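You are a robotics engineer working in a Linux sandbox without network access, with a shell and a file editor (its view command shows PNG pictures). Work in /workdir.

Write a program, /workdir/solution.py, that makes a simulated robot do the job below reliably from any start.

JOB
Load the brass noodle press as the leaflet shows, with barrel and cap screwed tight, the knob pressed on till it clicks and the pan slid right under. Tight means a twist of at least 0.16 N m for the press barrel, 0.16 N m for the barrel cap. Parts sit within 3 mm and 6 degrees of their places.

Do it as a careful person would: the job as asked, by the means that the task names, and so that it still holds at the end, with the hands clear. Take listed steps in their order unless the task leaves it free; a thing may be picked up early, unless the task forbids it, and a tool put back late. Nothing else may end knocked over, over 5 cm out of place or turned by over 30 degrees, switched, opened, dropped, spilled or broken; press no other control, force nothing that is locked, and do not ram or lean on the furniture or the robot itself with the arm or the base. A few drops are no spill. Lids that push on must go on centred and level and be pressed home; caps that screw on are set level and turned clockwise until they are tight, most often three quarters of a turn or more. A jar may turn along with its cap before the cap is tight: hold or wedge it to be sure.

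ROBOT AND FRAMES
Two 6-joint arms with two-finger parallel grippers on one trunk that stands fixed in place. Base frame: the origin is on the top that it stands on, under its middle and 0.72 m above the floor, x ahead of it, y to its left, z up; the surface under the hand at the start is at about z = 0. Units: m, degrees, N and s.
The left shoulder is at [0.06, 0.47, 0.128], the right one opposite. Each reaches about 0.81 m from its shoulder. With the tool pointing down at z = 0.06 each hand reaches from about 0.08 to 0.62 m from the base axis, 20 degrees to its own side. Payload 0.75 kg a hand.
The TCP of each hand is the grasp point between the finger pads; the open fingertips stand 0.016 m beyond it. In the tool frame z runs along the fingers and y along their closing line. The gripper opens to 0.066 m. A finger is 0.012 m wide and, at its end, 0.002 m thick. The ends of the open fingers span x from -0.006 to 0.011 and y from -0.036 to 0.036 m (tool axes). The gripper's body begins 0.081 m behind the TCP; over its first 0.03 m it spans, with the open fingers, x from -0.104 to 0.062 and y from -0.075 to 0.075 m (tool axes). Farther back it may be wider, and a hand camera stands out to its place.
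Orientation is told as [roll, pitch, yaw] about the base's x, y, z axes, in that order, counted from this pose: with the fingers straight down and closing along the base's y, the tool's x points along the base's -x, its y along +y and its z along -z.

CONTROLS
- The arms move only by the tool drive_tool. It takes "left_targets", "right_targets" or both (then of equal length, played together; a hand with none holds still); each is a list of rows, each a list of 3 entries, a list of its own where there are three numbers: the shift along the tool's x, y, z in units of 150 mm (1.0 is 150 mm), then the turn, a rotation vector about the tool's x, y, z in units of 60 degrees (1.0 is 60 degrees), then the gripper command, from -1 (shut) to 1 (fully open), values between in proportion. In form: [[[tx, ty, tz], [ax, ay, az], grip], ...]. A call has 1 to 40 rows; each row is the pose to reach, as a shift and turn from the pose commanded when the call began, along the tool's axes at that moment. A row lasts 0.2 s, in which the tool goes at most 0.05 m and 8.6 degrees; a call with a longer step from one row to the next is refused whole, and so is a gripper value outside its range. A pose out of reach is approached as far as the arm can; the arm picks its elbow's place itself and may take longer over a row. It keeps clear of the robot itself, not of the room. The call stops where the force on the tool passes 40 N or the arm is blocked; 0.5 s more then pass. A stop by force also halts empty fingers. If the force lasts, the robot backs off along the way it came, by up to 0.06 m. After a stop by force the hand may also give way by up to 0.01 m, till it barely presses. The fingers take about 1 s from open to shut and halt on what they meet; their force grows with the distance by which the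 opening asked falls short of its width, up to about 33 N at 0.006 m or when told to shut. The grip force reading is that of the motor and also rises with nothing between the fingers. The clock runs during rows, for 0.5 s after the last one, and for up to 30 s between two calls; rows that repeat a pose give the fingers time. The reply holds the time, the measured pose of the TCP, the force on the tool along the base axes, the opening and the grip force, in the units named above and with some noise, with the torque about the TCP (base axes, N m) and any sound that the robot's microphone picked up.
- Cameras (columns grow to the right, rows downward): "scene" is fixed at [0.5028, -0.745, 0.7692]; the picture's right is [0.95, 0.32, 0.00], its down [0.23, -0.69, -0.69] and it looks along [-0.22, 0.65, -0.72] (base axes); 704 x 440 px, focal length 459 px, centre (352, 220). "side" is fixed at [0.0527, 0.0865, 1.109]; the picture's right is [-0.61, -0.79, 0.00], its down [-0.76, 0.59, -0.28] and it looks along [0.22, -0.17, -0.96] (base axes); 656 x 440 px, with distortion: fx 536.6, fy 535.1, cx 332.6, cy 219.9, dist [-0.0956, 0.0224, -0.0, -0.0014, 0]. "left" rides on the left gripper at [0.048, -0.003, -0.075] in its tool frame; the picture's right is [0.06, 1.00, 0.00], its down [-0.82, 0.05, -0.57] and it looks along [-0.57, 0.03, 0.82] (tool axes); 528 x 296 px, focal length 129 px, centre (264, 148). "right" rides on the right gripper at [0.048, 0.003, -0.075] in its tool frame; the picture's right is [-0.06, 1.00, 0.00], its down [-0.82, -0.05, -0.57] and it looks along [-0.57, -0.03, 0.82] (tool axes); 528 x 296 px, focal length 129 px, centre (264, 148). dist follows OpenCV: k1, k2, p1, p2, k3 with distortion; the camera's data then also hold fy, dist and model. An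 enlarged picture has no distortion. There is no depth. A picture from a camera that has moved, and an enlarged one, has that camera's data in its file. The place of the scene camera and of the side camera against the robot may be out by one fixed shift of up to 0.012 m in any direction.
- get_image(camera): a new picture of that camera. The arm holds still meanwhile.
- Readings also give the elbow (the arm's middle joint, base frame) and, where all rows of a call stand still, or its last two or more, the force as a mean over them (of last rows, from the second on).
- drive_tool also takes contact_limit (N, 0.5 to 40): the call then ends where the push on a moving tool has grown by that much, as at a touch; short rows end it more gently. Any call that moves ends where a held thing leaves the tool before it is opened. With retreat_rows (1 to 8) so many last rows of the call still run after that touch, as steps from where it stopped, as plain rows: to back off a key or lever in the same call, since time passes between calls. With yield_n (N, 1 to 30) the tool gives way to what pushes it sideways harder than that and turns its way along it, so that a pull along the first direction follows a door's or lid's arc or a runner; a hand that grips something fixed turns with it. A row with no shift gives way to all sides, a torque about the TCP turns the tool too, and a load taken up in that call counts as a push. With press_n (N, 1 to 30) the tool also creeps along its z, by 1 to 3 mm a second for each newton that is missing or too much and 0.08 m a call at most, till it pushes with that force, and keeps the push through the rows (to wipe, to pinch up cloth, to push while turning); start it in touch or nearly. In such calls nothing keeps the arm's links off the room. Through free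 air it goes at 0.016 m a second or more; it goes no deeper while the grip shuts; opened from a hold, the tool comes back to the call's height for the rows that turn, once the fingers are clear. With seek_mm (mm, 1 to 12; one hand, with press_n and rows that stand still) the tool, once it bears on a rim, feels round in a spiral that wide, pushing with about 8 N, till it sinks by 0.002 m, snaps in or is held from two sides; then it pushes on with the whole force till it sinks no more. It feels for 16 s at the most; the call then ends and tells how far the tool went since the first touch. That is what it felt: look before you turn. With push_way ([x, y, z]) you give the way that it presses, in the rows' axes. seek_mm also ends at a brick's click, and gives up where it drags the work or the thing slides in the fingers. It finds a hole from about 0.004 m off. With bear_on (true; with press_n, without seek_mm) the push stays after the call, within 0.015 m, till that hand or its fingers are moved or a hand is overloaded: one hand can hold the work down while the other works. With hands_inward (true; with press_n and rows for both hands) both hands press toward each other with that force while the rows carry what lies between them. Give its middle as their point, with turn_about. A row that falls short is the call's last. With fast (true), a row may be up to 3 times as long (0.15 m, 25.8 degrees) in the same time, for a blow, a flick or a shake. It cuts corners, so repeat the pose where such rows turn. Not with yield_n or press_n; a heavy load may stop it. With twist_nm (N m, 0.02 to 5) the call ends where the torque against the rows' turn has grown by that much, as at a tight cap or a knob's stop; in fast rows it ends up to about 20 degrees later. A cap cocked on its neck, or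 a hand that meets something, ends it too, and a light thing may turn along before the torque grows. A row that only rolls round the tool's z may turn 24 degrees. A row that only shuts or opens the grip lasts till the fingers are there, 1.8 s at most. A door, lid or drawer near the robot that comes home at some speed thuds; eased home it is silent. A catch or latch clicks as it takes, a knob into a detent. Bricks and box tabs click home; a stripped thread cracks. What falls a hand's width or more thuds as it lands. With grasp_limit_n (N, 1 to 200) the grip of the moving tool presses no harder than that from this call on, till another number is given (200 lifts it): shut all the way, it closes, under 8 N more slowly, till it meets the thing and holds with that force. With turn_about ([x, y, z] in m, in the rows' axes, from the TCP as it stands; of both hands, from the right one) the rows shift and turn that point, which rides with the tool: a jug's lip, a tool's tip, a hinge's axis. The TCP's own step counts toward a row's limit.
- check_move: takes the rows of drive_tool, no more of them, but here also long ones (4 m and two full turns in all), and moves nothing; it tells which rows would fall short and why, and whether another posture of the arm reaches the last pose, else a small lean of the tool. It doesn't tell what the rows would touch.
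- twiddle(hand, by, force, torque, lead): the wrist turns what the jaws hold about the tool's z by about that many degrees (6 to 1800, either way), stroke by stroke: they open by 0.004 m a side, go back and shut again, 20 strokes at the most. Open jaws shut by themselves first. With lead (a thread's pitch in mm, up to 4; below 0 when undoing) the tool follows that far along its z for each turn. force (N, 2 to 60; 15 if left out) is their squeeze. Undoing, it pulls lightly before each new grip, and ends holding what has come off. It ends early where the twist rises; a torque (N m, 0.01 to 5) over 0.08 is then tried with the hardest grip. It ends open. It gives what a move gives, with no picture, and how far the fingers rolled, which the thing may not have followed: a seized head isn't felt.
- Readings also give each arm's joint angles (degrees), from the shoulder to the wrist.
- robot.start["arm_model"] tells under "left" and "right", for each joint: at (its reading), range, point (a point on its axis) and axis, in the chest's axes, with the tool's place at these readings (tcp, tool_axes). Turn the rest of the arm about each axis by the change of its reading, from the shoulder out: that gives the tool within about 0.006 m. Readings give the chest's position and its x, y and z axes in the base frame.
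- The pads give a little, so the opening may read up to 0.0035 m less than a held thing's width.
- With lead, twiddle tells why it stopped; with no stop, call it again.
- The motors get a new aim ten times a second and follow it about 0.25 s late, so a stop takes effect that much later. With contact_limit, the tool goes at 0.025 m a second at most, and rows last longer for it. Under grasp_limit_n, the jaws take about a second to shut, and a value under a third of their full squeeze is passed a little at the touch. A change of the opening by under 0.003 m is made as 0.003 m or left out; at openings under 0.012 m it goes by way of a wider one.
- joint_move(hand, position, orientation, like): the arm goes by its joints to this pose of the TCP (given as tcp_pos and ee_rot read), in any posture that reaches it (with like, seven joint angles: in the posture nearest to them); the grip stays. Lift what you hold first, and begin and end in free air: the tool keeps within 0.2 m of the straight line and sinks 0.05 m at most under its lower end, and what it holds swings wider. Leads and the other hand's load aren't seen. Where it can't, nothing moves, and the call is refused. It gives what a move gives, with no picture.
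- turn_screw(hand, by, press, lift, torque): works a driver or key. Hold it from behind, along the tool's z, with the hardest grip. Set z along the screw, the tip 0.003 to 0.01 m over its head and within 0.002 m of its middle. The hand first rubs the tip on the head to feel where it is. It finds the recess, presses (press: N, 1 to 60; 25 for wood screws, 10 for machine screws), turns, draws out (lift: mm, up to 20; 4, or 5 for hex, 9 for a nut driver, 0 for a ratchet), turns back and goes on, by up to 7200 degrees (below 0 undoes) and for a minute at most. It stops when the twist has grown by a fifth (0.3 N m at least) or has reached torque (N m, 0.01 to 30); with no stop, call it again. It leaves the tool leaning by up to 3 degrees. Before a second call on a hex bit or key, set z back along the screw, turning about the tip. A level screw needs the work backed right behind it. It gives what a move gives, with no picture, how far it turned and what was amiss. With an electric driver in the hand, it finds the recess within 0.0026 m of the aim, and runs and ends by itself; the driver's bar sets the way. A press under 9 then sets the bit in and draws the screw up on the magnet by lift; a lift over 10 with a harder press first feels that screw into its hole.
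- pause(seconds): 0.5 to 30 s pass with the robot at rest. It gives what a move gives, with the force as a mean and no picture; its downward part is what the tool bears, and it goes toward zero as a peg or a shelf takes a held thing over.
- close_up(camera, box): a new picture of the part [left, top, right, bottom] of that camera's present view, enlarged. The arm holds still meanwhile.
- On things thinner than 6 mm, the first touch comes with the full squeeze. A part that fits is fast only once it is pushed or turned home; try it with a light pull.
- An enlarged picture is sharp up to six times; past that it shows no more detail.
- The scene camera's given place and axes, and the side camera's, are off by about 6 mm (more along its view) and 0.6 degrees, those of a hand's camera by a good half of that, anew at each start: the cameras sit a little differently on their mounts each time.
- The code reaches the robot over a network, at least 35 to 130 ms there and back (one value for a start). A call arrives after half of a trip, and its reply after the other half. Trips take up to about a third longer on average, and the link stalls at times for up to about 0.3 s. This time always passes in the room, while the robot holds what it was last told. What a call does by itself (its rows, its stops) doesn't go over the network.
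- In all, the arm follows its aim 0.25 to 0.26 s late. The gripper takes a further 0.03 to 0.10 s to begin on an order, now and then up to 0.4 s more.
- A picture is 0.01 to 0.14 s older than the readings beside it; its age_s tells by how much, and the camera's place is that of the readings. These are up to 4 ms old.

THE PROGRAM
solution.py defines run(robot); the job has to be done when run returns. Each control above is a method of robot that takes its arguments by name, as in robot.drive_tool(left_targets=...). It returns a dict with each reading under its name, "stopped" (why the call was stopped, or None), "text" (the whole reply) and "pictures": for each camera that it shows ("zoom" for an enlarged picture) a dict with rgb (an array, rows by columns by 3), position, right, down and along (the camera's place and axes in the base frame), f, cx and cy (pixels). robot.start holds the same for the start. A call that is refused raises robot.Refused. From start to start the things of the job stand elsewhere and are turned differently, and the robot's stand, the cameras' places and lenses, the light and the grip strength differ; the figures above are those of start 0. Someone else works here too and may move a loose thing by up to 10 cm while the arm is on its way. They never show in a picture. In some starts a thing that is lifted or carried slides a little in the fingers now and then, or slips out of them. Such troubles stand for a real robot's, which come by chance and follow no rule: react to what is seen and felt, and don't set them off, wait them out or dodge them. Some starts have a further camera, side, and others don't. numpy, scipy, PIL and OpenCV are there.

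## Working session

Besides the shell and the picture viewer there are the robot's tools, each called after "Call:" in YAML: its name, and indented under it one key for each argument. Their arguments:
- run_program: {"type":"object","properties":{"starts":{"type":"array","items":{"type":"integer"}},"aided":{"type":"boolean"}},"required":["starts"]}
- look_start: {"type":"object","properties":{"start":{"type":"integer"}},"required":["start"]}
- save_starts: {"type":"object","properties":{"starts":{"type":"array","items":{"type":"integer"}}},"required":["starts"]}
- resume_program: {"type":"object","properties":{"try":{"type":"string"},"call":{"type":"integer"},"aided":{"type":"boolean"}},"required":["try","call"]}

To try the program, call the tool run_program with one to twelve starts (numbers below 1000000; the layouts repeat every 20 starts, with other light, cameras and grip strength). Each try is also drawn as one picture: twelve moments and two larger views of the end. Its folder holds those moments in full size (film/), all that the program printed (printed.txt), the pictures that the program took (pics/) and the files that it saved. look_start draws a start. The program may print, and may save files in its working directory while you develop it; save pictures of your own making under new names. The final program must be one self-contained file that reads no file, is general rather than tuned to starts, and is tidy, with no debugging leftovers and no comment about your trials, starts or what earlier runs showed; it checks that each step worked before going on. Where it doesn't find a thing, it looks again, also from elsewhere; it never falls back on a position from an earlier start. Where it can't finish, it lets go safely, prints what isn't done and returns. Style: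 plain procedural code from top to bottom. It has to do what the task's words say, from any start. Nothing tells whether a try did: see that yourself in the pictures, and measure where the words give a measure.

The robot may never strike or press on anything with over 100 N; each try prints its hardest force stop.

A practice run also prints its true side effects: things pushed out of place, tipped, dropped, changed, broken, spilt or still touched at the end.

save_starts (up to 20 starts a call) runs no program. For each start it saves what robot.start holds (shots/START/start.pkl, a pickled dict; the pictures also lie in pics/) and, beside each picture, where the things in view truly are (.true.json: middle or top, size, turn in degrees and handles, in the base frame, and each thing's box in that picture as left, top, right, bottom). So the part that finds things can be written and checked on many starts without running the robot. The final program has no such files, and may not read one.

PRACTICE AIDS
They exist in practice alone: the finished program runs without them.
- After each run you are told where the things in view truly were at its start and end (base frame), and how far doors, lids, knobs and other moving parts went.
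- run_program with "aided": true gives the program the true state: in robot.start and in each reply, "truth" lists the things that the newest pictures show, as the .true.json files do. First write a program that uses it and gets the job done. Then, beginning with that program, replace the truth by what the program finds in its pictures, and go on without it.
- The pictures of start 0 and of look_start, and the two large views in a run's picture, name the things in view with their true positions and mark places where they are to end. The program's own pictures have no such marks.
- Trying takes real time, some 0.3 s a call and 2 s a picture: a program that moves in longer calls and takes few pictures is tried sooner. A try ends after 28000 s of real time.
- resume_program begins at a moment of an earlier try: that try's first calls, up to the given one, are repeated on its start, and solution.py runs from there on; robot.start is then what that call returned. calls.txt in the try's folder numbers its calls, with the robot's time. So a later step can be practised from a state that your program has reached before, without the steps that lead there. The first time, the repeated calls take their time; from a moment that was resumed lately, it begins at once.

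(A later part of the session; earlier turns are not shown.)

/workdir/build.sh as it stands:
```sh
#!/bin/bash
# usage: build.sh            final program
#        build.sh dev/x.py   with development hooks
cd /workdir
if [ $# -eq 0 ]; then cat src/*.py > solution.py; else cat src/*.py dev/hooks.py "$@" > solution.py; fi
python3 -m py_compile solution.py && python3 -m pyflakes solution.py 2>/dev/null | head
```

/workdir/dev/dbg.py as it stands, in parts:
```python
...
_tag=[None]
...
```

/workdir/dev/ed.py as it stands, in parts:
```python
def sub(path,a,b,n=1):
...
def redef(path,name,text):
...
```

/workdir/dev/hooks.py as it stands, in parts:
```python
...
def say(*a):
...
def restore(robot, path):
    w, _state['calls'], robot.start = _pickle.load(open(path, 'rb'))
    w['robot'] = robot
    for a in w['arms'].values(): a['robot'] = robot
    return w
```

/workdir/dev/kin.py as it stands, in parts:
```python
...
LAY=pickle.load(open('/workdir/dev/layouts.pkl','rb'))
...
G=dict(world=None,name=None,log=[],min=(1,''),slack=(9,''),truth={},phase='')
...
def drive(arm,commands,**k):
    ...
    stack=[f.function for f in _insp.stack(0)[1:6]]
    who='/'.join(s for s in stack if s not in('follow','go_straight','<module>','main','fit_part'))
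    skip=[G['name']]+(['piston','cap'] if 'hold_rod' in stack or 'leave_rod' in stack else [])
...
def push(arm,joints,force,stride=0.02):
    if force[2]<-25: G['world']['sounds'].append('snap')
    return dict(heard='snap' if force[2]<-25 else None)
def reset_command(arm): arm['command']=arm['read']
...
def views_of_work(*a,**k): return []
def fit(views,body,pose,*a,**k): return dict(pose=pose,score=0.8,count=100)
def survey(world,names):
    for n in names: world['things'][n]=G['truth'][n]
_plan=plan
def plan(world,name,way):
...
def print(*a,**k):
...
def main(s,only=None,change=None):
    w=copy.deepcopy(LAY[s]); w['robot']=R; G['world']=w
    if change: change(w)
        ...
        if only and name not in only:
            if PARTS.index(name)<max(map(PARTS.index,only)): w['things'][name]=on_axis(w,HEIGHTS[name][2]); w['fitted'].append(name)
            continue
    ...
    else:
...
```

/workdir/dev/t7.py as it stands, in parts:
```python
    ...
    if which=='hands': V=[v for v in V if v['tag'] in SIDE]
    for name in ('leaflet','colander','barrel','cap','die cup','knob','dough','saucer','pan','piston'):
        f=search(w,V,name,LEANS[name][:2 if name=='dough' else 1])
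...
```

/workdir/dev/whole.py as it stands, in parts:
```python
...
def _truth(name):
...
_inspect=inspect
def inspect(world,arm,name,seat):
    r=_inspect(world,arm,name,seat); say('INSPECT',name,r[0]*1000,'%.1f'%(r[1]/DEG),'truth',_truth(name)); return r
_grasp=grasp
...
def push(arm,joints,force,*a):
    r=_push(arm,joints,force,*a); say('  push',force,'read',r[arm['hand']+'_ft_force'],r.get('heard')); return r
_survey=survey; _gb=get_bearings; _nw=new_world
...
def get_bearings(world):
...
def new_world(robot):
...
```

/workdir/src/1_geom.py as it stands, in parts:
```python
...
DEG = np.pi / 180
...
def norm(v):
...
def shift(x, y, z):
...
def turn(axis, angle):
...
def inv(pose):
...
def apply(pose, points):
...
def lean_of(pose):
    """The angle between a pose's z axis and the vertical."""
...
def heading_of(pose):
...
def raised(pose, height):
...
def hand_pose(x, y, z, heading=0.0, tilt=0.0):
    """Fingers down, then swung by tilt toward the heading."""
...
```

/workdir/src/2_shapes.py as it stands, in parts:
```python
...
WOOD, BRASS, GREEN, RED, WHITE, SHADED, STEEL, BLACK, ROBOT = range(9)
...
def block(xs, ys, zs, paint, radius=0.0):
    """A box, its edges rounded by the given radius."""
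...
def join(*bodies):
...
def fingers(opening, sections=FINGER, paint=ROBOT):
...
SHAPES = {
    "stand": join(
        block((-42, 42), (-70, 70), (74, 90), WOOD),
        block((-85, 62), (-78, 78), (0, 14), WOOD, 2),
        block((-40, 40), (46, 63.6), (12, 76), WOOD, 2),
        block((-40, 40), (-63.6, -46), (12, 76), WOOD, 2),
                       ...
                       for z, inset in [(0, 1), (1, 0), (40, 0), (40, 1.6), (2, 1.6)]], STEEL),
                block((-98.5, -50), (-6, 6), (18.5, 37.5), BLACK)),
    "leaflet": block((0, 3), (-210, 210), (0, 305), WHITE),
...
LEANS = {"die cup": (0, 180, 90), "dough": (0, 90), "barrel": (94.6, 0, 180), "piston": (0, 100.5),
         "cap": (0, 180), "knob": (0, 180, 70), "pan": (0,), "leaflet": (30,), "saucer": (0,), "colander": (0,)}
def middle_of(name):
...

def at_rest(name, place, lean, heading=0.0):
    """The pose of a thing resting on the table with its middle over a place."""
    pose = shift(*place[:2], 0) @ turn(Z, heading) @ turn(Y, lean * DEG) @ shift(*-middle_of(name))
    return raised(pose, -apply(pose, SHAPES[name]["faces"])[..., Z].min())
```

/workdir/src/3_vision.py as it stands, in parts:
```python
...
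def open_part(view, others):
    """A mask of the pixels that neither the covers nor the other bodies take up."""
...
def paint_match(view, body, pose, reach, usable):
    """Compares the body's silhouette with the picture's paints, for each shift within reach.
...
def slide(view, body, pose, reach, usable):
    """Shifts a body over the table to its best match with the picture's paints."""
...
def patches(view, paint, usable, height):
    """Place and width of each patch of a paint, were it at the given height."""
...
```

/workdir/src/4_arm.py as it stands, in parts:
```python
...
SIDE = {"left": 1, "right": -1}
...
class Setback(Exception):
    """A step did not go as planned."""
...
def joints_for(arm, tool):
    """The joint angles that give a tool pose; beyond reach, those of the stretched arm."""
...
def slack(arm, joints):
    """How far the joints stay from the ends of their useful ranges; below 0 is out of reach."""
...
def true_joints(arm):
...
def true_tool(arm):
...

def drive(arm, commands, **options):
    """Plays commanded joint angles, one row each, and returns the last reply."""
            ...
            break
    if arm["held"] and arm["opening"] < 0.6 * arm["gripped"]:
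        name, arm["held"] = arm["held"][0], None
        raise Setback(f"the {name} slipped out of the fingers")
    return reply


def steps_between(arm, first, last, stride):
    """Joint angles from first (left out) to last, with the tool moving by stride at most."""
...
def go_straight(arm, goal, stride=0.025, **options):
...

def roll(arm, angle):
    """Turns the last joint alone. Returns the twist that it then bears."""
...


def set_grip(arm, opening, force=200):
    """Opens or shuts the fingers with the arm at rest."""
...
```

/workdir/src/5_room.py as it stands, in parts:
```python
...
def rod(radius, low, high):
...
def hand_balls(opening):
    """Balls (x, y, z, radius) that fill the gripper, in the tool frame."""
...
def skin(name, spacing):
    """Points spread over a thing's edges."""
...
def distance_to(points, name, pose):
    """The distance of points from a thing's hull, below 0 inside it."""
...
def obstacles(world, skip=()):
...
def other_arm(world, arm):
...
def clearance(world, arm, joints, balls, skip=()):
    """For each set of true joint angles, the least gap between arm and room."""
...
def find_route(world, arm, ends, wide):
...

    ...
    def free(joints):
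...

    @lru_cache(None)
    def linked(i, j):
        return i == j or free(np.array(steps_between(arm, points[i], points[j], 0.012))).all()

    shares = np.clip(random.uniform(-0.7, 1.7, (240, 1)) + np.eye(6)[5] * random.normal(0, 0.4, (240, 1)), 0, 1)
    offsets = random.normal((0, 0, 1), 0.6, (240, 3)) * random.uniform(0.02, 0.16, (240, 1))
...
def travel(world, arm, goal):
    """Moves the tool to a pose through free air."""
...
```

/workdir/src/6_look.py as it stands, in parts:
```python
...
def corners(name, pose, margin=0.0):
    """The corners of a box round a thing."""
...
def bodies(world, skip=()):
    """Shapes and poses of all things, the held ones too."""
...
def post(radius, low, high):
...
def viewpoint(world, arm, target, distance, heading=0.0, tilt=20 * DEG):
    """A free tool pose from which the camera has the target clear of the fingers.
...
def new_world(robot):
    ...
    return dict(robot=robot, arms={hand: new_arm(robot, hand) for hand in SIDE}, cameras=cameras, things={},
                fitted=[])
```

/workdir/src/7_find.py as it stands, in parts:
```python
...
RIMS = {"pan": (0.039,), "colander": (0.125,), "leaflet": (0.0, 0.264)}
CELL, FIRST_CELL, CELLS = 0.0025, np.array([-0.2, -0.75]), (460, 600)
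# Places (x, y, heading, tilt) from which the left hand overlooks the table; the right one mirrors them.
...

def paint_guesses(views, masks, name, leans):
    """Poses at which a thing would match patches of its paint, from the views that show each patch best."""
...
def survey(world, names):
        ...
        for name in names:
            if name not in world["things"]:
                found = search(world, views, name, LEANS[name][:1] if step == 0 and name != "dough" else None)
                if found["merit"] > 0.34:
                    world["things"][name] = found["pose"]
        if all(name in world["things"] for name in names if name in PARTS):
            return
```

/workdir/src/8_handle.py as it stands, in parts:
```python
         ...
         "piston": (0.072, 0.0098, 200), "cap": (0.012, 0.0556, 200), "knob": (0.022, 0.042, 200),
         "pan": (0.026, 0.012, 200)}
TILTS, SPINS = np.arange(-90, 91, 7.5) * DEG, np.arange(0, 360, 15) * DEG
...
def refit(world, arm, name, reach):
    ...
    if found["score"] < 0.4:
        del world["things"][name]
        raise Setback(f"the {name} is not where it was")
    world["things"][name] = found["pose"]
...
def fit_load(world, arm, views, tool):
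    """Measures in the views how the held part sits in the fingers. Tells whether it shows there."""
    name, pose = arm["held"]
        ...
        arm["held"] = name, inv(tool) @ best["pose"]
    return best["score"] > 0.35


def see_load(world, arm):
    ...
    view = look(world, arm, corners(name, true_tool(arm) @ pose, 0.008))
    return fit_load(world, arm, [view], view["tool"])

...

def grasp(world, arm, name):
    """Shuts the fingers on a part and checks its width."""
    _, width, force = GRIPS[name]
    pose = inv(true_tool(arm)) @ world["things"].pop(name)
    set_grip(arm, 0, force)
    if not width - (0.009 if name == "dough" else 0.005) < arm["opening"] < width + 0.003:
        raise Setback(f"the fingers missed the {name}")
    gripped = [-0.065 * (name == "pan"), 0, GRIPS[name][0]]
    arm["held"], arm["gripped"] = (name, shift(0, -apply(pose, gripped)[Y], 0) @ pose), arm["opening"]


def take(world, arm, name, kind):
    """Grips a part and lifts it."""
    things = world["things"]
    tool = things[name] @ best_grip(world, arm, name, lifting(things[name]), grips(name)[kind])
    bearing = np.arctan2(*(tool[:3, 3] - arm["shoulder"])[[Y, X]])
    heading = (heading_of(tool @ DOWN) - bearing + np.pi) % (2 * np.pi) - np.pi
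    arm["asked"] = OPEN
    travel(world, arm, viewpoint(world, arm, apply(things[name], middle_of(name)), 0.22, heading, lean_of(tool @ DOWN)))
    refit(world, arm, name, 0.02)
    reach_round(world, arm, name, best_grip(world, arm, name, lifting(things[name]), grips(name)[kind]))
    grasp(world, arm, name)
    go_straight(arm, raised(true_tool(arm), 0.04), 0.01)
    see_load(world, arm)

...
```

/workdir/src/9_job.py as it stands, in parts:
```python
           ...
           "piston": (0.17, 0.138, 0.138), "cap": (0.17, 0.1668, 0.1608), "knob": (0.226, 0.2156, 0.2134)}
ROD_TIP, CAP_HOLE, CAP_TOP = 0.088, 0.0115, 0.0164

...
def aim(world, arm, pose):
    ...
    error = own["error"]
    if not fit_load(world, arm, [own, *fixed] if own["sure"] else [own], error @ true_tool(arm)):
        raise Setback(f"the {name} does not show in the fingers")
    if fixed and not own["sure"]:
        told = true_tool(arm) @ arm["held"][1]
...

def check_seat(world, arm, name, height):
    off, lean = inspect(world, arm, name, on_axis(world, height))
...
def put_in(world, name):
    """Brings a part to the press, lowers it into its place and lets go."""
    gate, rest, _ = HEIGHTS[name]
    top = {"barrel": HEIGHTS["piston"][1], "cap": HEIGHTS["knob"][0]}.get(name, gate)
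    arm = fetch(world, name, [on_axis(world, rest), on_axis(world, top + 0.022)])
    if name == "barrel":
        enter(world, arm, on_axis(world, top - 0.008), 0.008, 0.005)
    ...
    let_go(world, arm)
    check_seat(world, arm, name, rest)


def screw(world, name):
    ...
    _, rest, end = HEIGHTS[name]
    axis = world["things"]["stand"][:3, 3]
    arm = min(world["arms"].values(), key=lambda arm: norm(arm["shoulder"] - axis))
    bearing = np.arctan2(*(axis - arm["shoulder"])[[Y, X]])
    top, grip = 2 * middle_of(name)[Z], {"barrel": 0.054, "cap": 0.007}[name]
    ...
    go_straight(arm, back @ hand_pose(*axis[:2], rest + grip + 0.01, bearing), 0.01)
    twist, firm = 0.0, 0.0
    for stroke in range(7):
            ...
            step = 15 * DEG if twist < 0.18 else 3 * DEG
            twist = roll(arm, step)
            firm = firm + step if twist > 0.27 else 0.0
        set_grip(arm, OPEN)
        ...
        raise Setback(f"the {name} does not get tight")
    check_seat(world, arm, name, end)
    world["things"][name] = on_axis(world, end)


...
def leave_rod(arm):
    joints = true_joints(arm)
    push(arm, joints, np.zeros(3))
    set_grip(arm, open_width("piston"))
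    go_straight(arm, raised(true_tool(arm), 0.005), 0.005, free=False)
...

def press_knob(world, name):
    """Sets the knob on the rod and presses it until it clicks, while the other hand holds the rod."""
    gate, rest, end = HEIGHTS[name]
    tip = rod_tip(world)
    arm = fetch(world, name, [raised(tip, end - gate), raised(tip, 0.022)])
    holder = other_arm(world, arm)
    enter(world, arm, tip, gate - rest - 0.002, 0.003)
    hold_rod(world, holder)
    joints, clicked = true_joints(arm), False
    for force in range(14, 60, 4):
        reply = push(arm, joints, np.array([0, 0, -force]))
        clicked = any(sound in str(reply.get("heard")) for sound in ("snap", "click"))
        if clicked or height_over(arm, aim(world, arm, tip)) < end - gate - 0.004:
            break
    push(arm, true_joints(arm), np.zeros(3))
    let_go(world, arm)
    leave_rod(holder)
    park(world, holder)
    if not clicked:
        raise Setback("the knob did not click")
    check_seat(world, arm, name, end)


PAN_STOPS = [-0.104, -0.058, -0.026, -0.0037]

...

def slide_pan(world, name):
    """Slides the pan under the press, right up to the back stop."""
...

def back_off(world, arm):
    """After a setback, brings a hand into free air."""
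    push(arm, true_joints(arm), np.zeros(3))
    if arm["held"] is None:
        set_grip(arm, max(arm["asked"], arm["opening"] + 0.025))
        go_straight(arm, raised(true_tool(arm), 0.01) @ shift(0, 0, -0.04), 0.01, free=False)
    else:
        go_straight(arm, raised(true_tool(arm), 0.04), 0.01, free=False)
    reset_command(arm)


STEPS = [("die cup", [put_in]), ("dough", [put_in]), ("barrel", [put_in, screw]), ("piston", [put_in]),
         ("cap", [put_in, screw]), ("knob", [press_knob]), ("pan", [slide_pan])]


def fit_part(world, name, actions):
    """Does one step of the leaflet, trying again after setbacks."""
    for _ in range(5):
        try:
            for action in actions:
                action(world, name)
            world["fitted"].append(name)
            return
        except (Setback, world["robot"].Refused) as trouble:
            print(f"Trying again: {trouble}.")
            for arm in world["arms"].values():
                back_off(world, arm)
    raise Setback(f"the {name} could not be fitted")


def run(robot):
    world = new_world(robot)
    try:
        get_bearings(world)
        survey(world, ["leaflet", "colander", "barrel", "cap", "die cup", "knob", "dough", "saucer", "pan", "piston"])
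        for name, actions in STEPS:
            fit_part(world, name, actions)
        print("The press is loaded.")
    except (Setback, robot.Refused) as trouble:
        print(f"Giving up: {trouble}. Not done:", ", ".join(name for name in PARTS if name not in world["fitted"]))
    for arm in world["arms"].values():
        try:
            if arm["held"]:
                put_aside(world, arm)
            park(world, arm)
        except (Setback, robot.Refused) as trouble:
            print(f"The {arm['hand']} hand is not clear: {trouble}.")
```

```bash
cd /workdir/dev && cp -r ../src ../src_bak1 && cat > e1.py <<'E'
from ed import *
sub('2_shapes.py','''def at_rest(name, place, lean, heading=0.0):
    """The pose of a thing resting on the table with its middle over a place."""
    pose = shift(*place[:2], 0) @ turn(Z, heading) @ turn(Y, lean * DEG) @ shift(*-middle_of(name))
    return raised(pose, -apply(pose, SHAPES[name]["faces"])[..., Z].min())''','''def at_rest(name, place, lean, heading=0.0, floor=0.0):
    """The pose of a thing resting on a level floor with its middle over a place."""
    pose = shift(*place[:2], 0) @ turn(Z, heading) @ turn(Y, lean * DEG) @ shift(*-middle_of(name))
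    return raised(pose, floor - apply(pose, SHAPES[name]["faces"])[..., Z].min())''')

# ---- arm: a slip keeps the last pose
sub('4_arm.py','''    if arm["held"] and arm["opening"] < 0.6 * arm["gripped"]:
        name, arm["held"] = arm["held"][0], None
        raise Setback(f"the {name} slipped out of the fingers")
''','''    if has_lost(arm):
        raise Setback(f"the {arm['held'][0]} slipped out of the fingers")
''')
sub('4_arm.py','''def drive(arm, commands, **options):''','''def has_lost(arm):
    return arm["held"] is not None and arm["opening"] < 0.6 * arm["gripped"]


def drive(arm, commands, **options):''')

# ---- room
sub('5_room.py','''    @lru_cache(None)
    def linked(i, j):
        return i == j or free(np.array(steps_between(arm, points[i], points[j], 0.012))).all()

''','''    def passable(first, last):
        path = np.array(steps_between(arm, first, last, 0.012))
        return all(free(path[k::4]).all() for k in (2, 0, 1, 3) if k < len(path))

    @lru_cache(None)
    def linked(i, j):
        return i == j or passable(points[i], points[j])

    if passable(*ends):
        return ends[1:]
''')
redef('5_room.py','park','''
def parking(arm):
    return hand_pose(0.24, 0.48 * SIDE[arm["hand"]], 0.3)


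def is_parked(arm):
    return norm(true_tool(arm)[:3, 3] - parking(arm)[:3, 3]) < 0.05


def park(world, arm):
    if not is_parked(arm):
        travel(world, arm, parking(arm))
''')
sub('6_look.py','fitted=[])','fitted=set())')

# ---- find
sub('7_find.py','''CELL, FIRST_CELL''','''# Heights of the level faces on which a part may lie.
FLOORS = {"saucer": (0.006,), "stand": (0.014, 0.09)}
CELL, FIRST_CELL''')
redef('7_find.py','paint_guesses','''
def floor_at(world, place):
    """The height of the face that a part over a place lies on."""
    return max([0.0] + [floor for name in FLOORS if name in world["things"] for floor in FLOORS[name]
                        if distance_to([*place[:2], floor], name, world["things"][name]) < 0.001])


def paint_guesses(world, views, masks, name, leans, floors):
    """Poses at which a thing would match patches of its paint, from the views that show each patch best."""
    body, groups, found = SHAPES[name], [], []
    size = norm(np.ptp(body["faces"], axis=(0, 1)))
    paint, height = body["paint"][0], apply(at_rest(name, (0, 0), leans[0]), middle_of(name))[Z]
    if name == "piston":
        paint, height = WHITE, 0.01
    seen = [(norm(place - view["pose"][:3, 3]) / view["f"], k, place, floor)
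            for k, view in enumerate(views) for floor in floors
            for place, width in patches(view, paint, masks[k], floor + height)
            if 0.18 < width / size < 0.9 and floor_at(world, place) == floor]
    for _, k, place, floor in sorted(seen, key=lambda entry: entry[0]):
        near = [group for group in groups if norm(group[0][1] - place) < 0.3 * size and group[0][2] == floor]
        if near:
            near[0].append((k, place, floor))
        else:
            groups.append([(k, place, floor)])
    for k, place, floor in [entry for group in groups for entry in group[:2]]:
        for lean in leans:
            slid = [slide(views[k], body, at_rest(name, place, lean, heading * DEG, floor), 0.3 * size, masks[k])
                    for heading in range(0, 360, 30 if lean % 180 else 360)]
            found += sorted(slid, key=lambda entry: -entry[1])[:3]
    return found
''')
redef('7_find.py','search','''
def search(world, views, name, leans, support="saucer"):
    """The fit of a thing that the views bear out best, with its merit (1 at best).

    With the saucer as the support it looks on the table too.
    """
    body, others = SHAPES[name], bodies(world, [name, "saucer"])
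    hiding = bodies(world, [name] if name == "piston" and support == "saucer" else [name, support])
    if support == "stand":
        hiding.append((post(24, 90, 97), world["things"]["stand"]))
    masks = [open_part(view, hiding) for view in views]
    floors = FLOORS[support] + (0.0,) * (support == "saucer")
    guesses = rim_guesses(views, masks, name) if name in RIMS else paint_guesses(world, views, masks, name, leans, floors)
    best, tried = dict(merit=0.0), []
    for pose, match in sorted(guesses, key=lambda guess: -guess[1]):
        if len(tried) == 3 + 3 * len(leans) or match < 0.05 or any(alike(name, pose, other) for other in tried):
            continue
        tried.append(pose)
        showing = [k for k, view in enumerate(views) if paint_match(view, body, pose, 0, masks[k])[2] > 0.25]
        if showing:
            found = fit([views[k] for k in showing], body, pose, ON_TABLE, 0.03 if name == "leaflet" else 0.008, others)
            if name not in RIMS:
                matches = [paint_match(views[k], body, found["pose"], 0.003, masks[k]) for k in showing]
                match = sum(table.max() for table, _, _ in matches) / (sum(share for _, _, share in matches) + 0.2)
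            found["match"] = match
            found["merit"] = 0.5 * (match + found["score"]) - 0.04 * (abs(lean_of(pose) / DEG - leans[0]) > 10)
            best = max(best, found, key=lambda entry: entry["merit"])
    return best
''')
redef('7_find.py','survey','''
def survey(world, names, fallen=False):
    """Finds the named things. For a missing part it looks again from elsewhere.

    A part that is missing or may have fallen is sought at any lean, and on the stand too.
    """
    for name in names:
        world["things"].pop(name, None)
    views = []
    for step in range(len(LOOKOUTS)):
        views += overview(world, step)
        for name in [name for name in names if name not in world["things"]]:
            anyhow = (fallen or step > 0) and name not in RIMS and name in PARTS
            leans = LEANS[name] if anyhow or name == "dough" else LEANS[name][:1]
            found = max((search(world, views, name, leans, support) for support in list(FLOORS)[:1 + anyhow]),
                        key=lambda entry: entry["merit"])
            if found["merit"] > 0.34:
                world["things"][name] = found["pose"]
        if all(name in world["things"] for name in names if name in PARTS):
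            return
''')

# ---- handle
sub('8_handle.py','''        del world["things"][name]
''','')
sub('8_handle.py','"pan": (0.026, 0.012, 200)','"pan": (0.026, 0.014, 200)')
sub('2_shapes.py','block((-98.5, -50), (-6, 6), (18.5, 37.5), BLACK)','block((-98.5, -50), (-6, 6), (18.5, 37.5), BLACK)')
redef('8_handle.py','grasp','''
def grasp(world, arm, name):
    """Shuts the fingers on a part and checks its width."""
    _, width, force = GRIPS[name]
    pose = inv(true_tool(arm)) @ world["things"][name]
    set_grip(arm, 0, force)
    if not width - (0.009 if name == "dough" else 0.005) < arm["opening"] < width + 0.003:
        raise Setback(f"the fingers missed the {name}")
    gripped = [-0.065 * (name == "pan"), 0, GRIPS[name][0]]
    arm["held"], arm["gripped"] = (name, shift(0, -apply(pose, gripped)[Y], 0) @ pose), arm["opening"]
    del world["things"][name]


def lift(world, arm):
    """Lifts the held part straight up until it is clear of everything."""
    name, pose = arm["held"]
    points = apply(true_tool(arm) @ pose, skin(name, 0.012))
    for height in (0.04, 0.06, 0.08):
        if min(distance_to(points + [0, 0, height], *thing).min() for thing in obstacles(world)) > 0.007:
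            break
    go_straight(arm, raised(true_tool(arm), height), 0.01)
''')
sub('8_handle.py','''    go_straight(arm, raised(true_tool(arm), 0.04), 0.01)
    see_load''','''    lift(world, arm)
    see_load''')
sub('8_handle.py','''        if name not in world["things"]:
            survey(world, [name])
        if name not in world["things"]:
            raise Setback(f"the {name} is nowhere to be seen")
''','')
sub('8_handle.py','''Tells whether it shows there."""''','''If it does not show, the last measure stands."""''')
sub('8_handle.py','''"""Measures in the views how the held part sits in the fingers. If it does not show, the last measure stands."""''','''"""Measures how the held part sits in the fingers. Where the views do not show it, the last measure stands."""''')
sub('8_handle.py','''    return best["score"] > 0.35
''','')
sub('8_handle.py','    return fit_load(world, arm, [view]','    fit_load(world, arm, [view]')

# ---- job
sub('9_job.py','''    if not fit_load(world, arm, [own, *fixed] if own["sure"] else [own], error @ true_tool(arm)):
        raise Setback(f"the {name} does not show in the fingers")
''','''    fit_load(world, arm, [own, *fixed] if own["sure"] else [own], error @ true_tool(arm))
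''')
redef('9_job.py','inspect','''
def nearest_arm(world):
    return min(world["arms"].values(), key=lambda arm: norm(arm["shoulder"] - world["things"]["stand"][:3, 3]))


def inspect(world, arm, name, guesses):
    """Measures where a part at the press is, and tells whether it shows. The first guess has the benefit of the doubt."""
    views = views_of_work(world, arm, corners(name, guesses[0], 0.025))
    spread = [0.003, 0.003, 0.0005, 0.003, 0.003, 0.03] if name == "pan" else [0.003, 0.003, 0.004, 0.06, 0.06, 0.03]
    fits = [fit(views, SHAPES[name], pose, spread, 0.004, bodies(world, [name])) for pose in guesses]
    found = max(fits, key=lambda entry: entry["score"] + 0.08 * (entry is fits[0]))
    if found["score"] > 0.35:
        world["things"][name] = found["pose"]
    return found["score"] > 0.35
''')
redef('9_job.py','check_seat','''
def place_at_press(world, name):
    """A part's foot in the stand's frame."""
    return (inv(world["things"]["stand"]) @ world["things"][name])[:3, 3]


def is_seated(world, name, highest):
    """Tells whether a part stands on the press's axis, at most so high."""
    place = place_at_press(world, name)
    return (norm(place[:2]) < 0.0035 and HEIGHTS[name][2] - 0.004 < place[Z] < highest
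            and lean_of(world["things"][name]) < 6 * DEG)


def check_seat(world, arm, name, height, play):
    shows = inspect(world, arm, name, [on_axis(world, height), world["things"][name]])
    if not shows or not is_seated(world, name, height + play):
        raise Setback(f"the {name} does not seem to sit in its place")
''')
sub('9_job.py','''    gate, rest, _ = HEIGHTS[name]
    top =''','''    gate, rest, _ = HEIGHTS[name]
    if is_seated(world, name, rest + 0.004):
        return
    top =''')
sub('9_job.py','    check_seat(world, arm, name, rest)\n','    check_seat(world, arm, name, rest, 0.004)\n')
sub('9_job.py','''    axis = world["things"]["stand"][:3, 3]
    arm = min(world["arms"].values(), key=lambda arm: norm(arm["shoulder"] - axis))
''','''    axis, arm = world["things"]["stand"][:3, 3], nearest_arm(world)
''')
sub('9_job.py','twist, firm = 0.0, 0.0','twist, firm, turned = 0.0, 0.0, 0.0')
sub('9_job.py','''            twist = roll(arm, step)
''','''            twist, turned = roll(arm, step), turned + step
''')
sub('9_job.py','''    check_seat(world, arm, name, end)
    world["things"][name] = on_axis(world, end)
''','''    if turned < 0.85 * (rest - end) / PITCH * 2 * np.pi:
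        check_seat(world, arm, name, end, 0.0025)
    world["things"][name] = on_axis(world, end)
''')
sub('9_job.py','ROD_TIP, CAP_HOLE, CAP_TOP = 0.088, 0.0115, 0.0164','ROD_TIP, CAP_HOLE, CAP_TOP, PITCH = 0.088, 0.0115, 0.0164, 0.002')
redef('9_job.py','press_knob','''
def press_knob(world, name):
    """Sets the knob on the rod and presses it until it clicks, while the other hand holds the rod."""
    gate, rest, end = HEIGHTS[name]
    tip = rod_tip(world)
    arm = fetch(world, name, [raised(tip, end - gate), raised(tip, 0.022)])
    holder = other_arm(world, arm)
    enter(world, arm, tip, gate - rest - 0.002, 0.003)
    hold_rod(world, holder)
    joints, begin = true_joints(arm), true_tool(arm)
    for force in range(14, 64, 4):
        reply = push(arm, joints, np.array([0, 0, -force]))
        if any(sound in str(reply.get("heard")) for sound in ("snap", "click")):
            break
        if force == 62 or reply["stopped"] or (begin - true_tool(arm))[Z, 3] > 0.012:
            raise Setback("the knob did not click")
    relax(arm)
    release(world, arm)
    world["things"][name] = raised(tip, end - gate)
    world["fitted"].add(name)
    go_straight(arm, raised(true_tool(arm), 0.035), 0.01)
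    leave_rod(holder)
    park(world, holder)
''')
sub('9_job.py','''    joints = true_joints(arm)
    push(arm, joints, np.zeros(3))
''','''    relax(arm)
''')
sub('9_job.py','push(arm, true_joints(arm), np.zeros(3))','relax(arm)',0)
sub('4_arm.py','''def roll(arm, angle):''','''def relax(arm):
    """Takes back whatever the arm is pushing with."""
    push(arm, true_joints(arm), np.zeros(3))


def roll(arm, angle):''')
redef('9_job.py','slide_pan','''
def pan_is_in(world, pose):
    """Tells whether a pan at this pose is in between the legs."""
    x, y, z = (inv(world["things"]["stand"]) @ pose)[:3, 3]
    return PAN_STOPS[1] - 0.015 < x < 0.02 and abs(y) < 0.015 and 0.008 < z < 0.03


def slide_pan(world, name):
    """Slides the pan under the press, right up to the back stop."""
    seat = world["things"]["stand"] @ shift(PAN_STOPS[-1], 0, 0.014)
    arm, x = None, place_at_press(world, name)[X]
    if not pan_is_in(world, world["things"][name]):
        arm, x = enter_pan(world), PAN_STOPS[1]
    for stop in [stop for stop in PAN_STOPS[2:-1] if stop > x + 0.005] + PAN_STOPS[-1:]:
        track, x = pan_track(world, min(x, stop), stop), stop
        if arm is not None and not np.isfinite(effort(world, arm, name, track, holds(arm)).min()):
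            let_go(world, arm)
        if arm is None or arm["held"] is None:
            arm = take_handle(world, track)
        guide(world, arm, track)
    guide(world, arm, [seat @ shift(0.002, 0, 0)], 0.0008)
    let_go(world, arm)
    shows = inspect(world, arm, name, [world["things"][name], seat])
    if not shows or norm((world["things"][name] - seat)[:3, 3]) > 0.0022:
        raise Setback("the pan does not seem to be right under the press")
''')
redef('9_job.py','back_off','''
def back_off(world, arm):
    """Brings a hand into free air. It lets go of a pan that is between the legs."""
    if arm["held"] and arm["held"][0] == "pan" and pan_is_in(world, true_tool(arm) @ arm["held"][1]):
        release(world, arm)
    if arm["held"]:
        lift(world, arm)
    else:
        set_grip(arm, max(arm["asked"], arm["opening"] + 0.025))
        go_straight(arm, raised(true_tool(arm), 0.01) @ shift(0, 0, -0.045), 0.01, free=False)
    reset_command(arm)


def clear_hands(world):
    """After a setback, frees the hands, puts down what they hold and parks them."""
    for arm in world["arms"].values():
        if has_lost(arm):
            name, pose = arm["held"]
            world["things"][name], arm["held"] = true_tool(arm) @ pose, None
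    busy = [arm for arm in world["arms"].values() if arm["held"] or not is_parked(arm)]
    for arm in busy:
        relax(arm)
    for arm in sorted(busy, key=lambda arm: arm["held"] is None):
        back_off(world, arm)
    for arm in sorted(busy, key=lambda arm: arm["held"] is not None):
        if arm["held"]:
            put_aside(world, arm)
        park(world, arm)


def find_again(world, name):
    """Finds out where a part is now: at the press if it was there last, else anywhere."""
    last, guesses = world["things"].get(name), []
    if last is not None and name == "pan":
        guesses = [last] * pan_is_in(world, last)
    elif last is not None and norm(place_at_press(world, name)[:2]) < 0.015:
        guesses = [on_axis(world, height) for height in HEIGHTS[name][1:]] + [last] * (last[Z, 3] < HEIGHTS[name][0])
    arm = nearest_arm(world)
    for heading in (0, 45, -45) if guesses else ():
        travel(world, arm, viewpoint(world, arm, apply(guesses[0], middle_of(name)), 0.19, heading * DEG, 42 * DEG))
        if inspect(world, arm, name, guesses):
            return
    park(world, arm)
    survey(world, [name], fallen=True)
    if name not in world["things"]:
        raise Setback(f"the {name} is nowhere to be seen")
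''')
redef('9_job.py','fit_part','''
def fit_part(world, name, actions):
    """Does one step of the leaflet, trying again after setbacks."""
    for attempt in range(7):
        try:
            if attempt > 0:
                clear_hands(world)
            if name not in world["fitted"]:
                if attempt > 0 or name not in world["things"]:
                    find_again(world, name)
                for action in actions:
                    action(world, name)
            world["fitted"].add(name)
            return
        except (Setback, world["robot"].Refused) as trouble:
            print(f"Setback: {trouble}.")
    raise Setback(f"the {name} could not be fitted")
''')
redef('9_job.py','run','''
def run(robot):
    world = new_world(robot)
    try:
        get_bearings(world)
        survey(world, ["leaflet", "colander", "barrel", "cap", "die cup", "knob", "saucer", "dough", "pan", "piston"])
        for name, actions in STEPS:
            fit_part(world, name, actions)
        for arm in world["arms"].values():
            park(world, arm)
        print("The press is loaded.")
        return
    except (Setback, robot.Refused) as trouble:
        print(f"Stopping: {trouble}. Not fitted:", ", ".join(name for name in PARTS if name not in world["fitted"]))
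    for _ in range(3):
        try:
            return clear_hands(world)
        except (Setback, robot.Refused) as trouble:
            print(f"The hands are not clear: {trouble}.")
''')
sub('/workdir/dev/hooks.py',"    w['robot'] = robot\n","    w['robot'] = robot; w['fitted'] = set(w['fitted'])\n")
sub('/workdir/dev/whole.py','''def inspect(world,arm,name,seat):
    r=_inspect(world,arm,name,seat); say('INSPECT',name,r[0]*1000,'%.1f'%(r[1]/DEG),'truth',_truth(name)); return r''','''def inspect(world,arm,name,guesses):
    r=_inspect(world,arm,name,guesses); say('INSPECT',name,r,place_at_press(world,name)*1000,'%.1f'%(lean_of(world['things'][name])/DEG),'truth',_truth(name)); return r''')
sub('/workdir/dev/whole.py','''def survey(world,names):
    if _RESUME and len(names)>5: return
    _tag[0]=0; _survey(world,names);''','''def survey(world,names,**k):
    if _RESUME and len(names)>5: return
    _tag[0]=0; _survey(world,names,**k);''')
sub('/workdir/dev/whole.py',"r.get('heard')); return r","r.get('heard'),'z %.1f'%(true_tool(arm)[2,3]*1000)); return r")
sub('/workdir/dev/kin.py',"def survey(world,names):","def survey(world,names,**k):")
sub('/workdir/dev/kin.py',"w['robot']=R;","w['robot']=R; w['fitted']=set();")
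sub('/workdir/dev/kin.py',"w['fitted'].append(name)","w['fitted'].add(name)")
sub('/workdir/dev/kin.py',"return dict(heard='snap' if force[2]<-25 else None)","return dict(heard='snap' if force[2]<-25 else None,stopped=None)")
sub('/workdir/dev/t7.py',"'knob','dough','saucer'","'knob','saucer','dough'")
E
python3 e1.py && cd .. && ./build.sh && (cd dev; python3 kin.py "range(0,10)" > k0.txt 2>&1 & cd /workdir/dev; python3 kin.py "range(10,20)" > k1.txt 2>&1; wait); cat dev/k0.txt dev/k1.txt
```

```text
0 [0.38 0.05] die[l-8] gap 0 steer/creep/enter/put_in dou[l-8] bar[l67] pis[r0>(0.18,0.00,0) r-38] cap[r-38] kno[r0>(0.18,0.00,0) r-38] pan[r8 gr8@80 gr22@-28]
Traceback (most recent call last):
  File "/workdir/dev/kin.py", line 91, in <module>
    for s in eval(sys.argv[1]): main(s,sys.argv[2].split(',') if len(sys.argv)>2 else None)
                                ~~~~^^^^^^^^^^^^^^^^^^^^^^^^^^^^^^^^^^^^^^^^^^^^^^^^^^^^^^^
  File "/workdir/dev/kin.py", line 80, in main
    try: fit_part(w,name,actions)
         ~~~~~~~~^^^^^^^^^^^^^^^^
  File "/workdir/src/9_job.py", line 362, in fit_part
    find_again(world, name)
    ~~~~~~~~~~^^^^^^^^^^^^^
  File "/workdir/src/9_job.py", line 336, in find_again
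    guesses = [last] * pan_is_in(world, last)
              ~~~~~~~^~~~~~~~~~~~~~~~~~~~~~~~
TypeError: can't multiply sequence by non-int of type 'numpy.bool'
Traceback (most recent call last):
  File "/workdir/dev/kin.py", line 91, in <module>
    for s in eval(sys.argv[1]): main(s,sys.argv[2].split(',') if len(sys.argv)>2 else None)
                                ~~~~^^^^^^^^^^^^^^^^^^^^^^^^^^^^^^^^^^^^^^^^^^^^^^^^^^^^^^^
  File "/workdir/dev/kin.py", line 80, in main
    try: fit_part(w,name,actions)
         ~~~~~~~~^^^^^^^^^^^^^^^^
  File "/workdir/src/9_job.py", line 362, in fit_part
    find_again(world, name)
    ~~~~~~~~~~^^^^^^^^^^^^^
  File "/workdir/src/9_job.py", line 336, in find_again
    guesses = [last] * pan_is_in(world, last)
              ~~~~~~~^~~~~~~~~~~~~~~~~~~~~~~~
TypeError: can't multiply sequence by non-int of type 'numpy.bool'
```

```bash
cd /workdir/dev && cat > e2.py <<'E'
from ed import *
sub('9_job.py','''    if last is not None and name == "pan":
        guesses = [last] * pan_is_in(world, last)
    elif last is not None and norm(place_at_press(world, name)[:2]) < 0.015:
        guesses = [on_axis(world, height) for height in HEIGHTS[name][1:]] + [last] * (last[Z, 3] < HEIGHTS[name][0])
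''','''    if last is not None and name == "pan" and pan_is_in(world, last):
        guesses = [last]
    if last is not None and name != "pan" and norm(place_at_press(world, name)[:2]) < 0.015:
        gate, rest, end = HEIGHTS[name]
        guesses = [on_axis(world, height) for height in (rest, end, gate)]
''')
sub('/workdir/dev/kin.py',"def fit(views,body,pose,*a,**k): return dict(pose=pose,score=0.8,count=100)","def fit(views,body,pose,*a,**k): return dict(pose=pose@shift(-0.001*(body is SHAPES['pan']),0,0),score=0.8,count=100)")
E
python3 e2.py && cd .. && ./build.sh && (cd dev; python3 kin.py "range(0,10)" > k0.txt 2>&1 & cd /workdir/dev; python3 kin.py "range(10,20)" > k1.txt 2>&1; wait); cat dev/k0.txt dev/k1.txt
```

```text
Still running in the background as job /tmp/bash_jobs.1000/35a1e45793d2 (pid 6276).
```

```bash
cat /workdir/dev/k0.txt /workdir/dev/k1.txt
```

```text
0 [0.38 0.05] die[l-8] gap 0 steer/creep/enter/put_in dou[l-8] bar[l67] pis[r0>(0.18,0.00,0) r-38] cap[r-38] kno[r0>(0.18,0.00,0) r-38] pan[r8 gr8@80 gr22@-28]
1 [ 0.18 -0.05] die[l-8] gap 0 steer/creep/enter/put_in dou[l-8] bar[l-53] pis[r-15] cap[r-8] kno[r-8] pan[r-8 gr8@152 !Setback: the left hand has no grip for the pan. !Setback: the left hand has no grip for the pan. !Setback: the left hand has no grip for the pan. !Setback: the left hand has no grip for the pan. !Setback: the left hand has no grip for the pan. !Setback: the left hand has no grip for the pan. !Setback: the left hand has no grip for the pan. FAILED]
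2 [0.33 0.  ] die[r-8] gap 0 steer/creep/enter/put_in dou[l0>(0.14,0.06,0) l-15] bar[l-53] pis[r-23] cap[r-23] kno[r-23] pan[r0 gr0@81 gr8@-58]
3 [0.33 0.1 ] die[l0] gap 0 steer/creep/enter/put_in dou[l0] bar[l-53] pis[l-45] cap[l0] kno[l-15] pan[r23 gr22@34]
4 [ 0.38 -0.05] die[r-15] gap -0 steer/creep/enter/put_in dou[r-15] bar[l-90>(0.14,0.22,95) l-53] pis[r-23] cap[r-23] kno[r-23] pan[r0 gr0@-115 gr7@-58]
5 [0.33 0.  ] die[r-8] gap 0 steer/creep/enter/put_in dou[r-23] bar[l-90>(0.14,0.18,95) l-53] pis[r-23] cap[r-23] kno[r-23] pan[r0 gr0@49 gr8@-58]
6 [0.33 0.  ] die[r-8] gap 0 steer/creep/enter/put_in dou[l0>(0.14,0.06,0) l-15] bar[l75] pis[l-23] cap[r0>(0.14,-0.06,0) r-23] kno[l-45] pan[r8 gr8@54 gr15@-28]
7 [ 0.33 -0.05] die[r0] dou[r-15] bar[l90>(0.25,0.15,95) l-60] pis[r-15] cap[r-15] kno[r-15] pan[r0 gr0@126 gr8@-58]
8 [ 0.28 -0.05] die[l-15] gap -0 steer/creep/enter/put_in dou[l-15] bar[l-53] pis[r-15] cap[r-8] kno[r-15] pan[r-8 gr7@67 gr8@-58 gr15@-28]
9 [ 0.33 -0.05] die[r0] dou[l0>(0.14,0.04,0) l-23] bar[l-53] pis[r-15] cap[r-15] kno[r-23] pan[r0 gr0@-47 gr7@-58]
10 [0.33 0.  ] die[l-8] gap 0 steer/creep/enter/put_in dou[l-53] bar[l75] pis[r-23] cap[r-23] kno[r-23] pan[r8>(0.14,0.06,0) gr7@226 !Setback: the right arm has no free way. r8>(0.14,0.06,0) gr7@226 !Setback: the right arm has no free way. r8>(0.14,0.06,0) gr7@226 !Setback: the right arm has no free way. r8>(0.14,0.06,0) gr7@226 !Setback: the right arm has no free way. r8>(0.14,0.06,0) gr7@226 !Setback: the right arm has no free way. r8>(0.14,0.06,0) gr7@226 !Setback: the right arm has no free way. r8>(0.14,0.06,0) gr7@226 !Setback: the right arm has no free way. FAILED]
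11 [ 0.33 -0.05] die[l-23] gap -1 steer/creep/enter/put_in dou[l-23] bar[l67] pis[r-15] cap[r-15] kno[r-15] pan[r0 gr0@15 gr7@-58]
12 [0.33 0.  ] die[l-8] gap 0 steer/creep/enter/put_in dou[l-15] bar[l-53] pis[r-23] cap[r-23] kno[r-23] pan[r0 gr0@11 gr8@-58]
13 [ 0.38 -0.05] die[r-8] gap 0 steer/creep/enter/put_in dou[r-15] bar[l-90>(0.14,0.24,95) l-53] pis[r-38] cap[r-23] kno[r-23] pan[r0 gr0@140 gr7@-58]
14 [ 0.38 -0.05] die[r-8] gap 0 steer/creep/enter/put_in dou[l15>(0.12,0.02,0) l-23] bar[l-60] pis[r-23] cap[r-23] kno[r-23] pan[r0 gr0@-30 gr8@-58]
15 [ 0.38 -0.05] die[r-8] gap 0 steer/creep/enter/put_in dou[l23>(0.14,0.04,0) l-23] bar[l67] pis[r-23] cap[r-23] kno[r-23] pan[r0 gr0@77 gr8@-58]
16 [0.33 0.1 ] die[l0] gap 0 steer/creep/enter/put_in dou[l0] bar[l60] pis[r-15>(0.12,0.10,0) r-45] cap[r-45] kno[l-45] pan[r-23 gr23@-4 gr30@-58]
17 [ 0.38 -0.05] die[r-8] gap 0 steer/creep/enter/put_in dou[r-23] bar[l-90>(0.14,0.22,95) l-53] pis[r-23] cap[r-23] kno[r-23] pan[r0 gr0@17 gr7@-58]
18 [0.33 0.  ] die[l-8] gap 0 steer/creep/enter/put_in dou[l-15] bar[l52] pis[l-23] cap[l-38] kno[l-53] pan[r-23 gr23@117 gr7@-58]
```

```bash
cd /workdir/dev; sleep 20; tail -1 k1.txt; cat > t12.py <<'E'
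import kin
from kin import *
_th=kin.take_handle
def take_handle(world,track):
    S=world['things']['stand']
    print('track',[(inv(S)@t)[:2,3].round(4).tolist()+[round(heading_of(t)/DEG)] for t in (track[0],track[-1])],real=1)
    choices = np.array([shift(-along, 0, 0) @ grips("pan") for along in (0, 0.01, 0.02)])
    way = [*track[::-1], raised(track[0], 0.05)]
    for arm in world['arms'].values():
        tools=np.array([p@choices for p in way]); J=joints_for(arm,tools)
        sl=slack(arm,J).min(0)[...,0]/DEG
        g=clearance(world,arm,J.reshape(-1,6),hand_balls(open_width('pan')),['pan']).reshape(J.shape[:-1]).min(0)[...,0]*1000
        print(arm['hand'],'slack\n',sl.round(),'\ngaps\n',g.round(),real=1)
    raise KeyboardInterrupt
kin.take_handle=take_handle
try: main(1,['pan'])
except KeyboardInterrupt: pass
print(G['log'],real=1)
for s in (1,10):
  for n,p in LAY[s]['things'].items(): print(s,n,p[:3,3],round(heading_of(p)/DEG),real=1)
E
python3 t12.py
```

```text
18 [0.33 0.  ] die[l-8] gap 0 steer/creep/enter/put_in dou[l-15] bar[l52] pis[l-23] cap[l-38] kno[l-53] pan[r-23 gr23@117 gr7@-58]
track [[-0.058, -0.003, 4], [-0.026, 0.0, 0]]
left slack
 [[21. 22. 23. 23. 22. 21. 19. 17. 14. 11.  8.  5. 21. 22. 23. 23. 22. 21. 19. 17. 14. 11.  8.  5.]
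 [21. 22. 23. 22. 22. 20. 19. 16. 14. 11.  7.  4. 21. 22. 23. 22. 22. 20. 19. 16. 14. 11.  7.  4.]
 [21. 22. 23. 22. 21. 20. 18. 16. 13. 10.  6.  2. 21. 22. 23. 22. 21. 20. 18. 16. 13. 10.  6.  2.]] 
gaps
 [[-63. -68. -82. -77. -79. -73. -77. -71. -60. -57. -55. -48. -63. -68. -82. -77. -79. -73. -77. -71. -60. -57. -42. -40.]
 [-63. -73. -82. -78. -77. -72. -78. -65. -59. -57. -54. -46. -63. -73. -82. -78. -77. -72. -78. -65. -59. -53. -39. -37.]
 [-68. -83. -80. -78. -77. -72. -71. -55. -57. -58. -52. -46. -68. -83. -80. -78. -77. -72. -71. -55. -57. -45. -39. -34.]]
right slack
 [[39. 40. 42. 42. 42. 42. 40. 39. 36. 33. 30. 27. 39. 40. 42. 42. 42. 42. 40. 39. 36. 33. 30. 27.]
 [39. 41. 42. 42. 42. 41. 40. 38. 36. 33. 30. 26. 39. 41. 42. 42. 42. 41. 40. 38. 36. 33. 30. 26.]
 [39. 41. 42. 42. 42. 41. 40. 38. 35. 33. 29. 26. 39. 41. 42. 42. 42. 41. 40. 38. 35. 33. 29. 26.]] 
gaps
 [[-46. -34. -34. -33. -28. -18. -11. -23. -34. -39. -39. -40. -46. -29. -11.  -7. -10.  -9. -11. -23. -34. -39. -39. -40.]
 [-44. -34. -33. -33. -28. -11. -21. -32. -38. -39. -39. -37. -44. -19.  -3. -10. -10. -10. -21. -32. -38. -39. -39. -37.]
 [-34. -34. -33. -28. -20. -18. -30. -35. -40. -38. -39. -34. -34.  -9.  -7. -10. -10. -18. -30. -35. -40. -38. -39. -34.]]
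['r-8', 'gr8@152']
1 die cup [0.18 0.2  0.  ] 157
1 dough [ 0.04 -0.08  0.  ] -102
1 barrel [0.31 0.02 0.03] -87
1 piston [0.12 0.08 0.  ] 42
1 cap [ 0.02 -0.2   0.  ] 178
1 knob [ 0.14 -0.24  0.  ] 57
1 pan [ 0.33 -0.4   0.  ] -90
1 leaflet [ 0.38 -0.06  0.  ] 3
1 colander [0.47 0.39 0.  ] -82
1 saucer [0.09 0.25 0.  ] -90
1 stand [ 0.18 -0.05  0.  ] 0
10 die cup [0.32 0.36 0.  ] -109
10 dough [0.24 0.39 0.01] -33
10 barrel [0.21 0.09 0.03] -59
10 piston [ 0.21 -0.06  0.  ] 68
10 cap [ 0.18 -0.14  0.  ] -17
10 knob [ 0.31 -0.3   0.  ] 52
10 pan [ 0.56 -0.33  0.  ] -101
10 leaflet [0.41 0.03 0.  ] -4
10 colander [0.62 0.44 0.  ] -82
10 saucer [0.21 0.3  0.  ] -75
10 stand [0.33 0.   0.  ] 0
```

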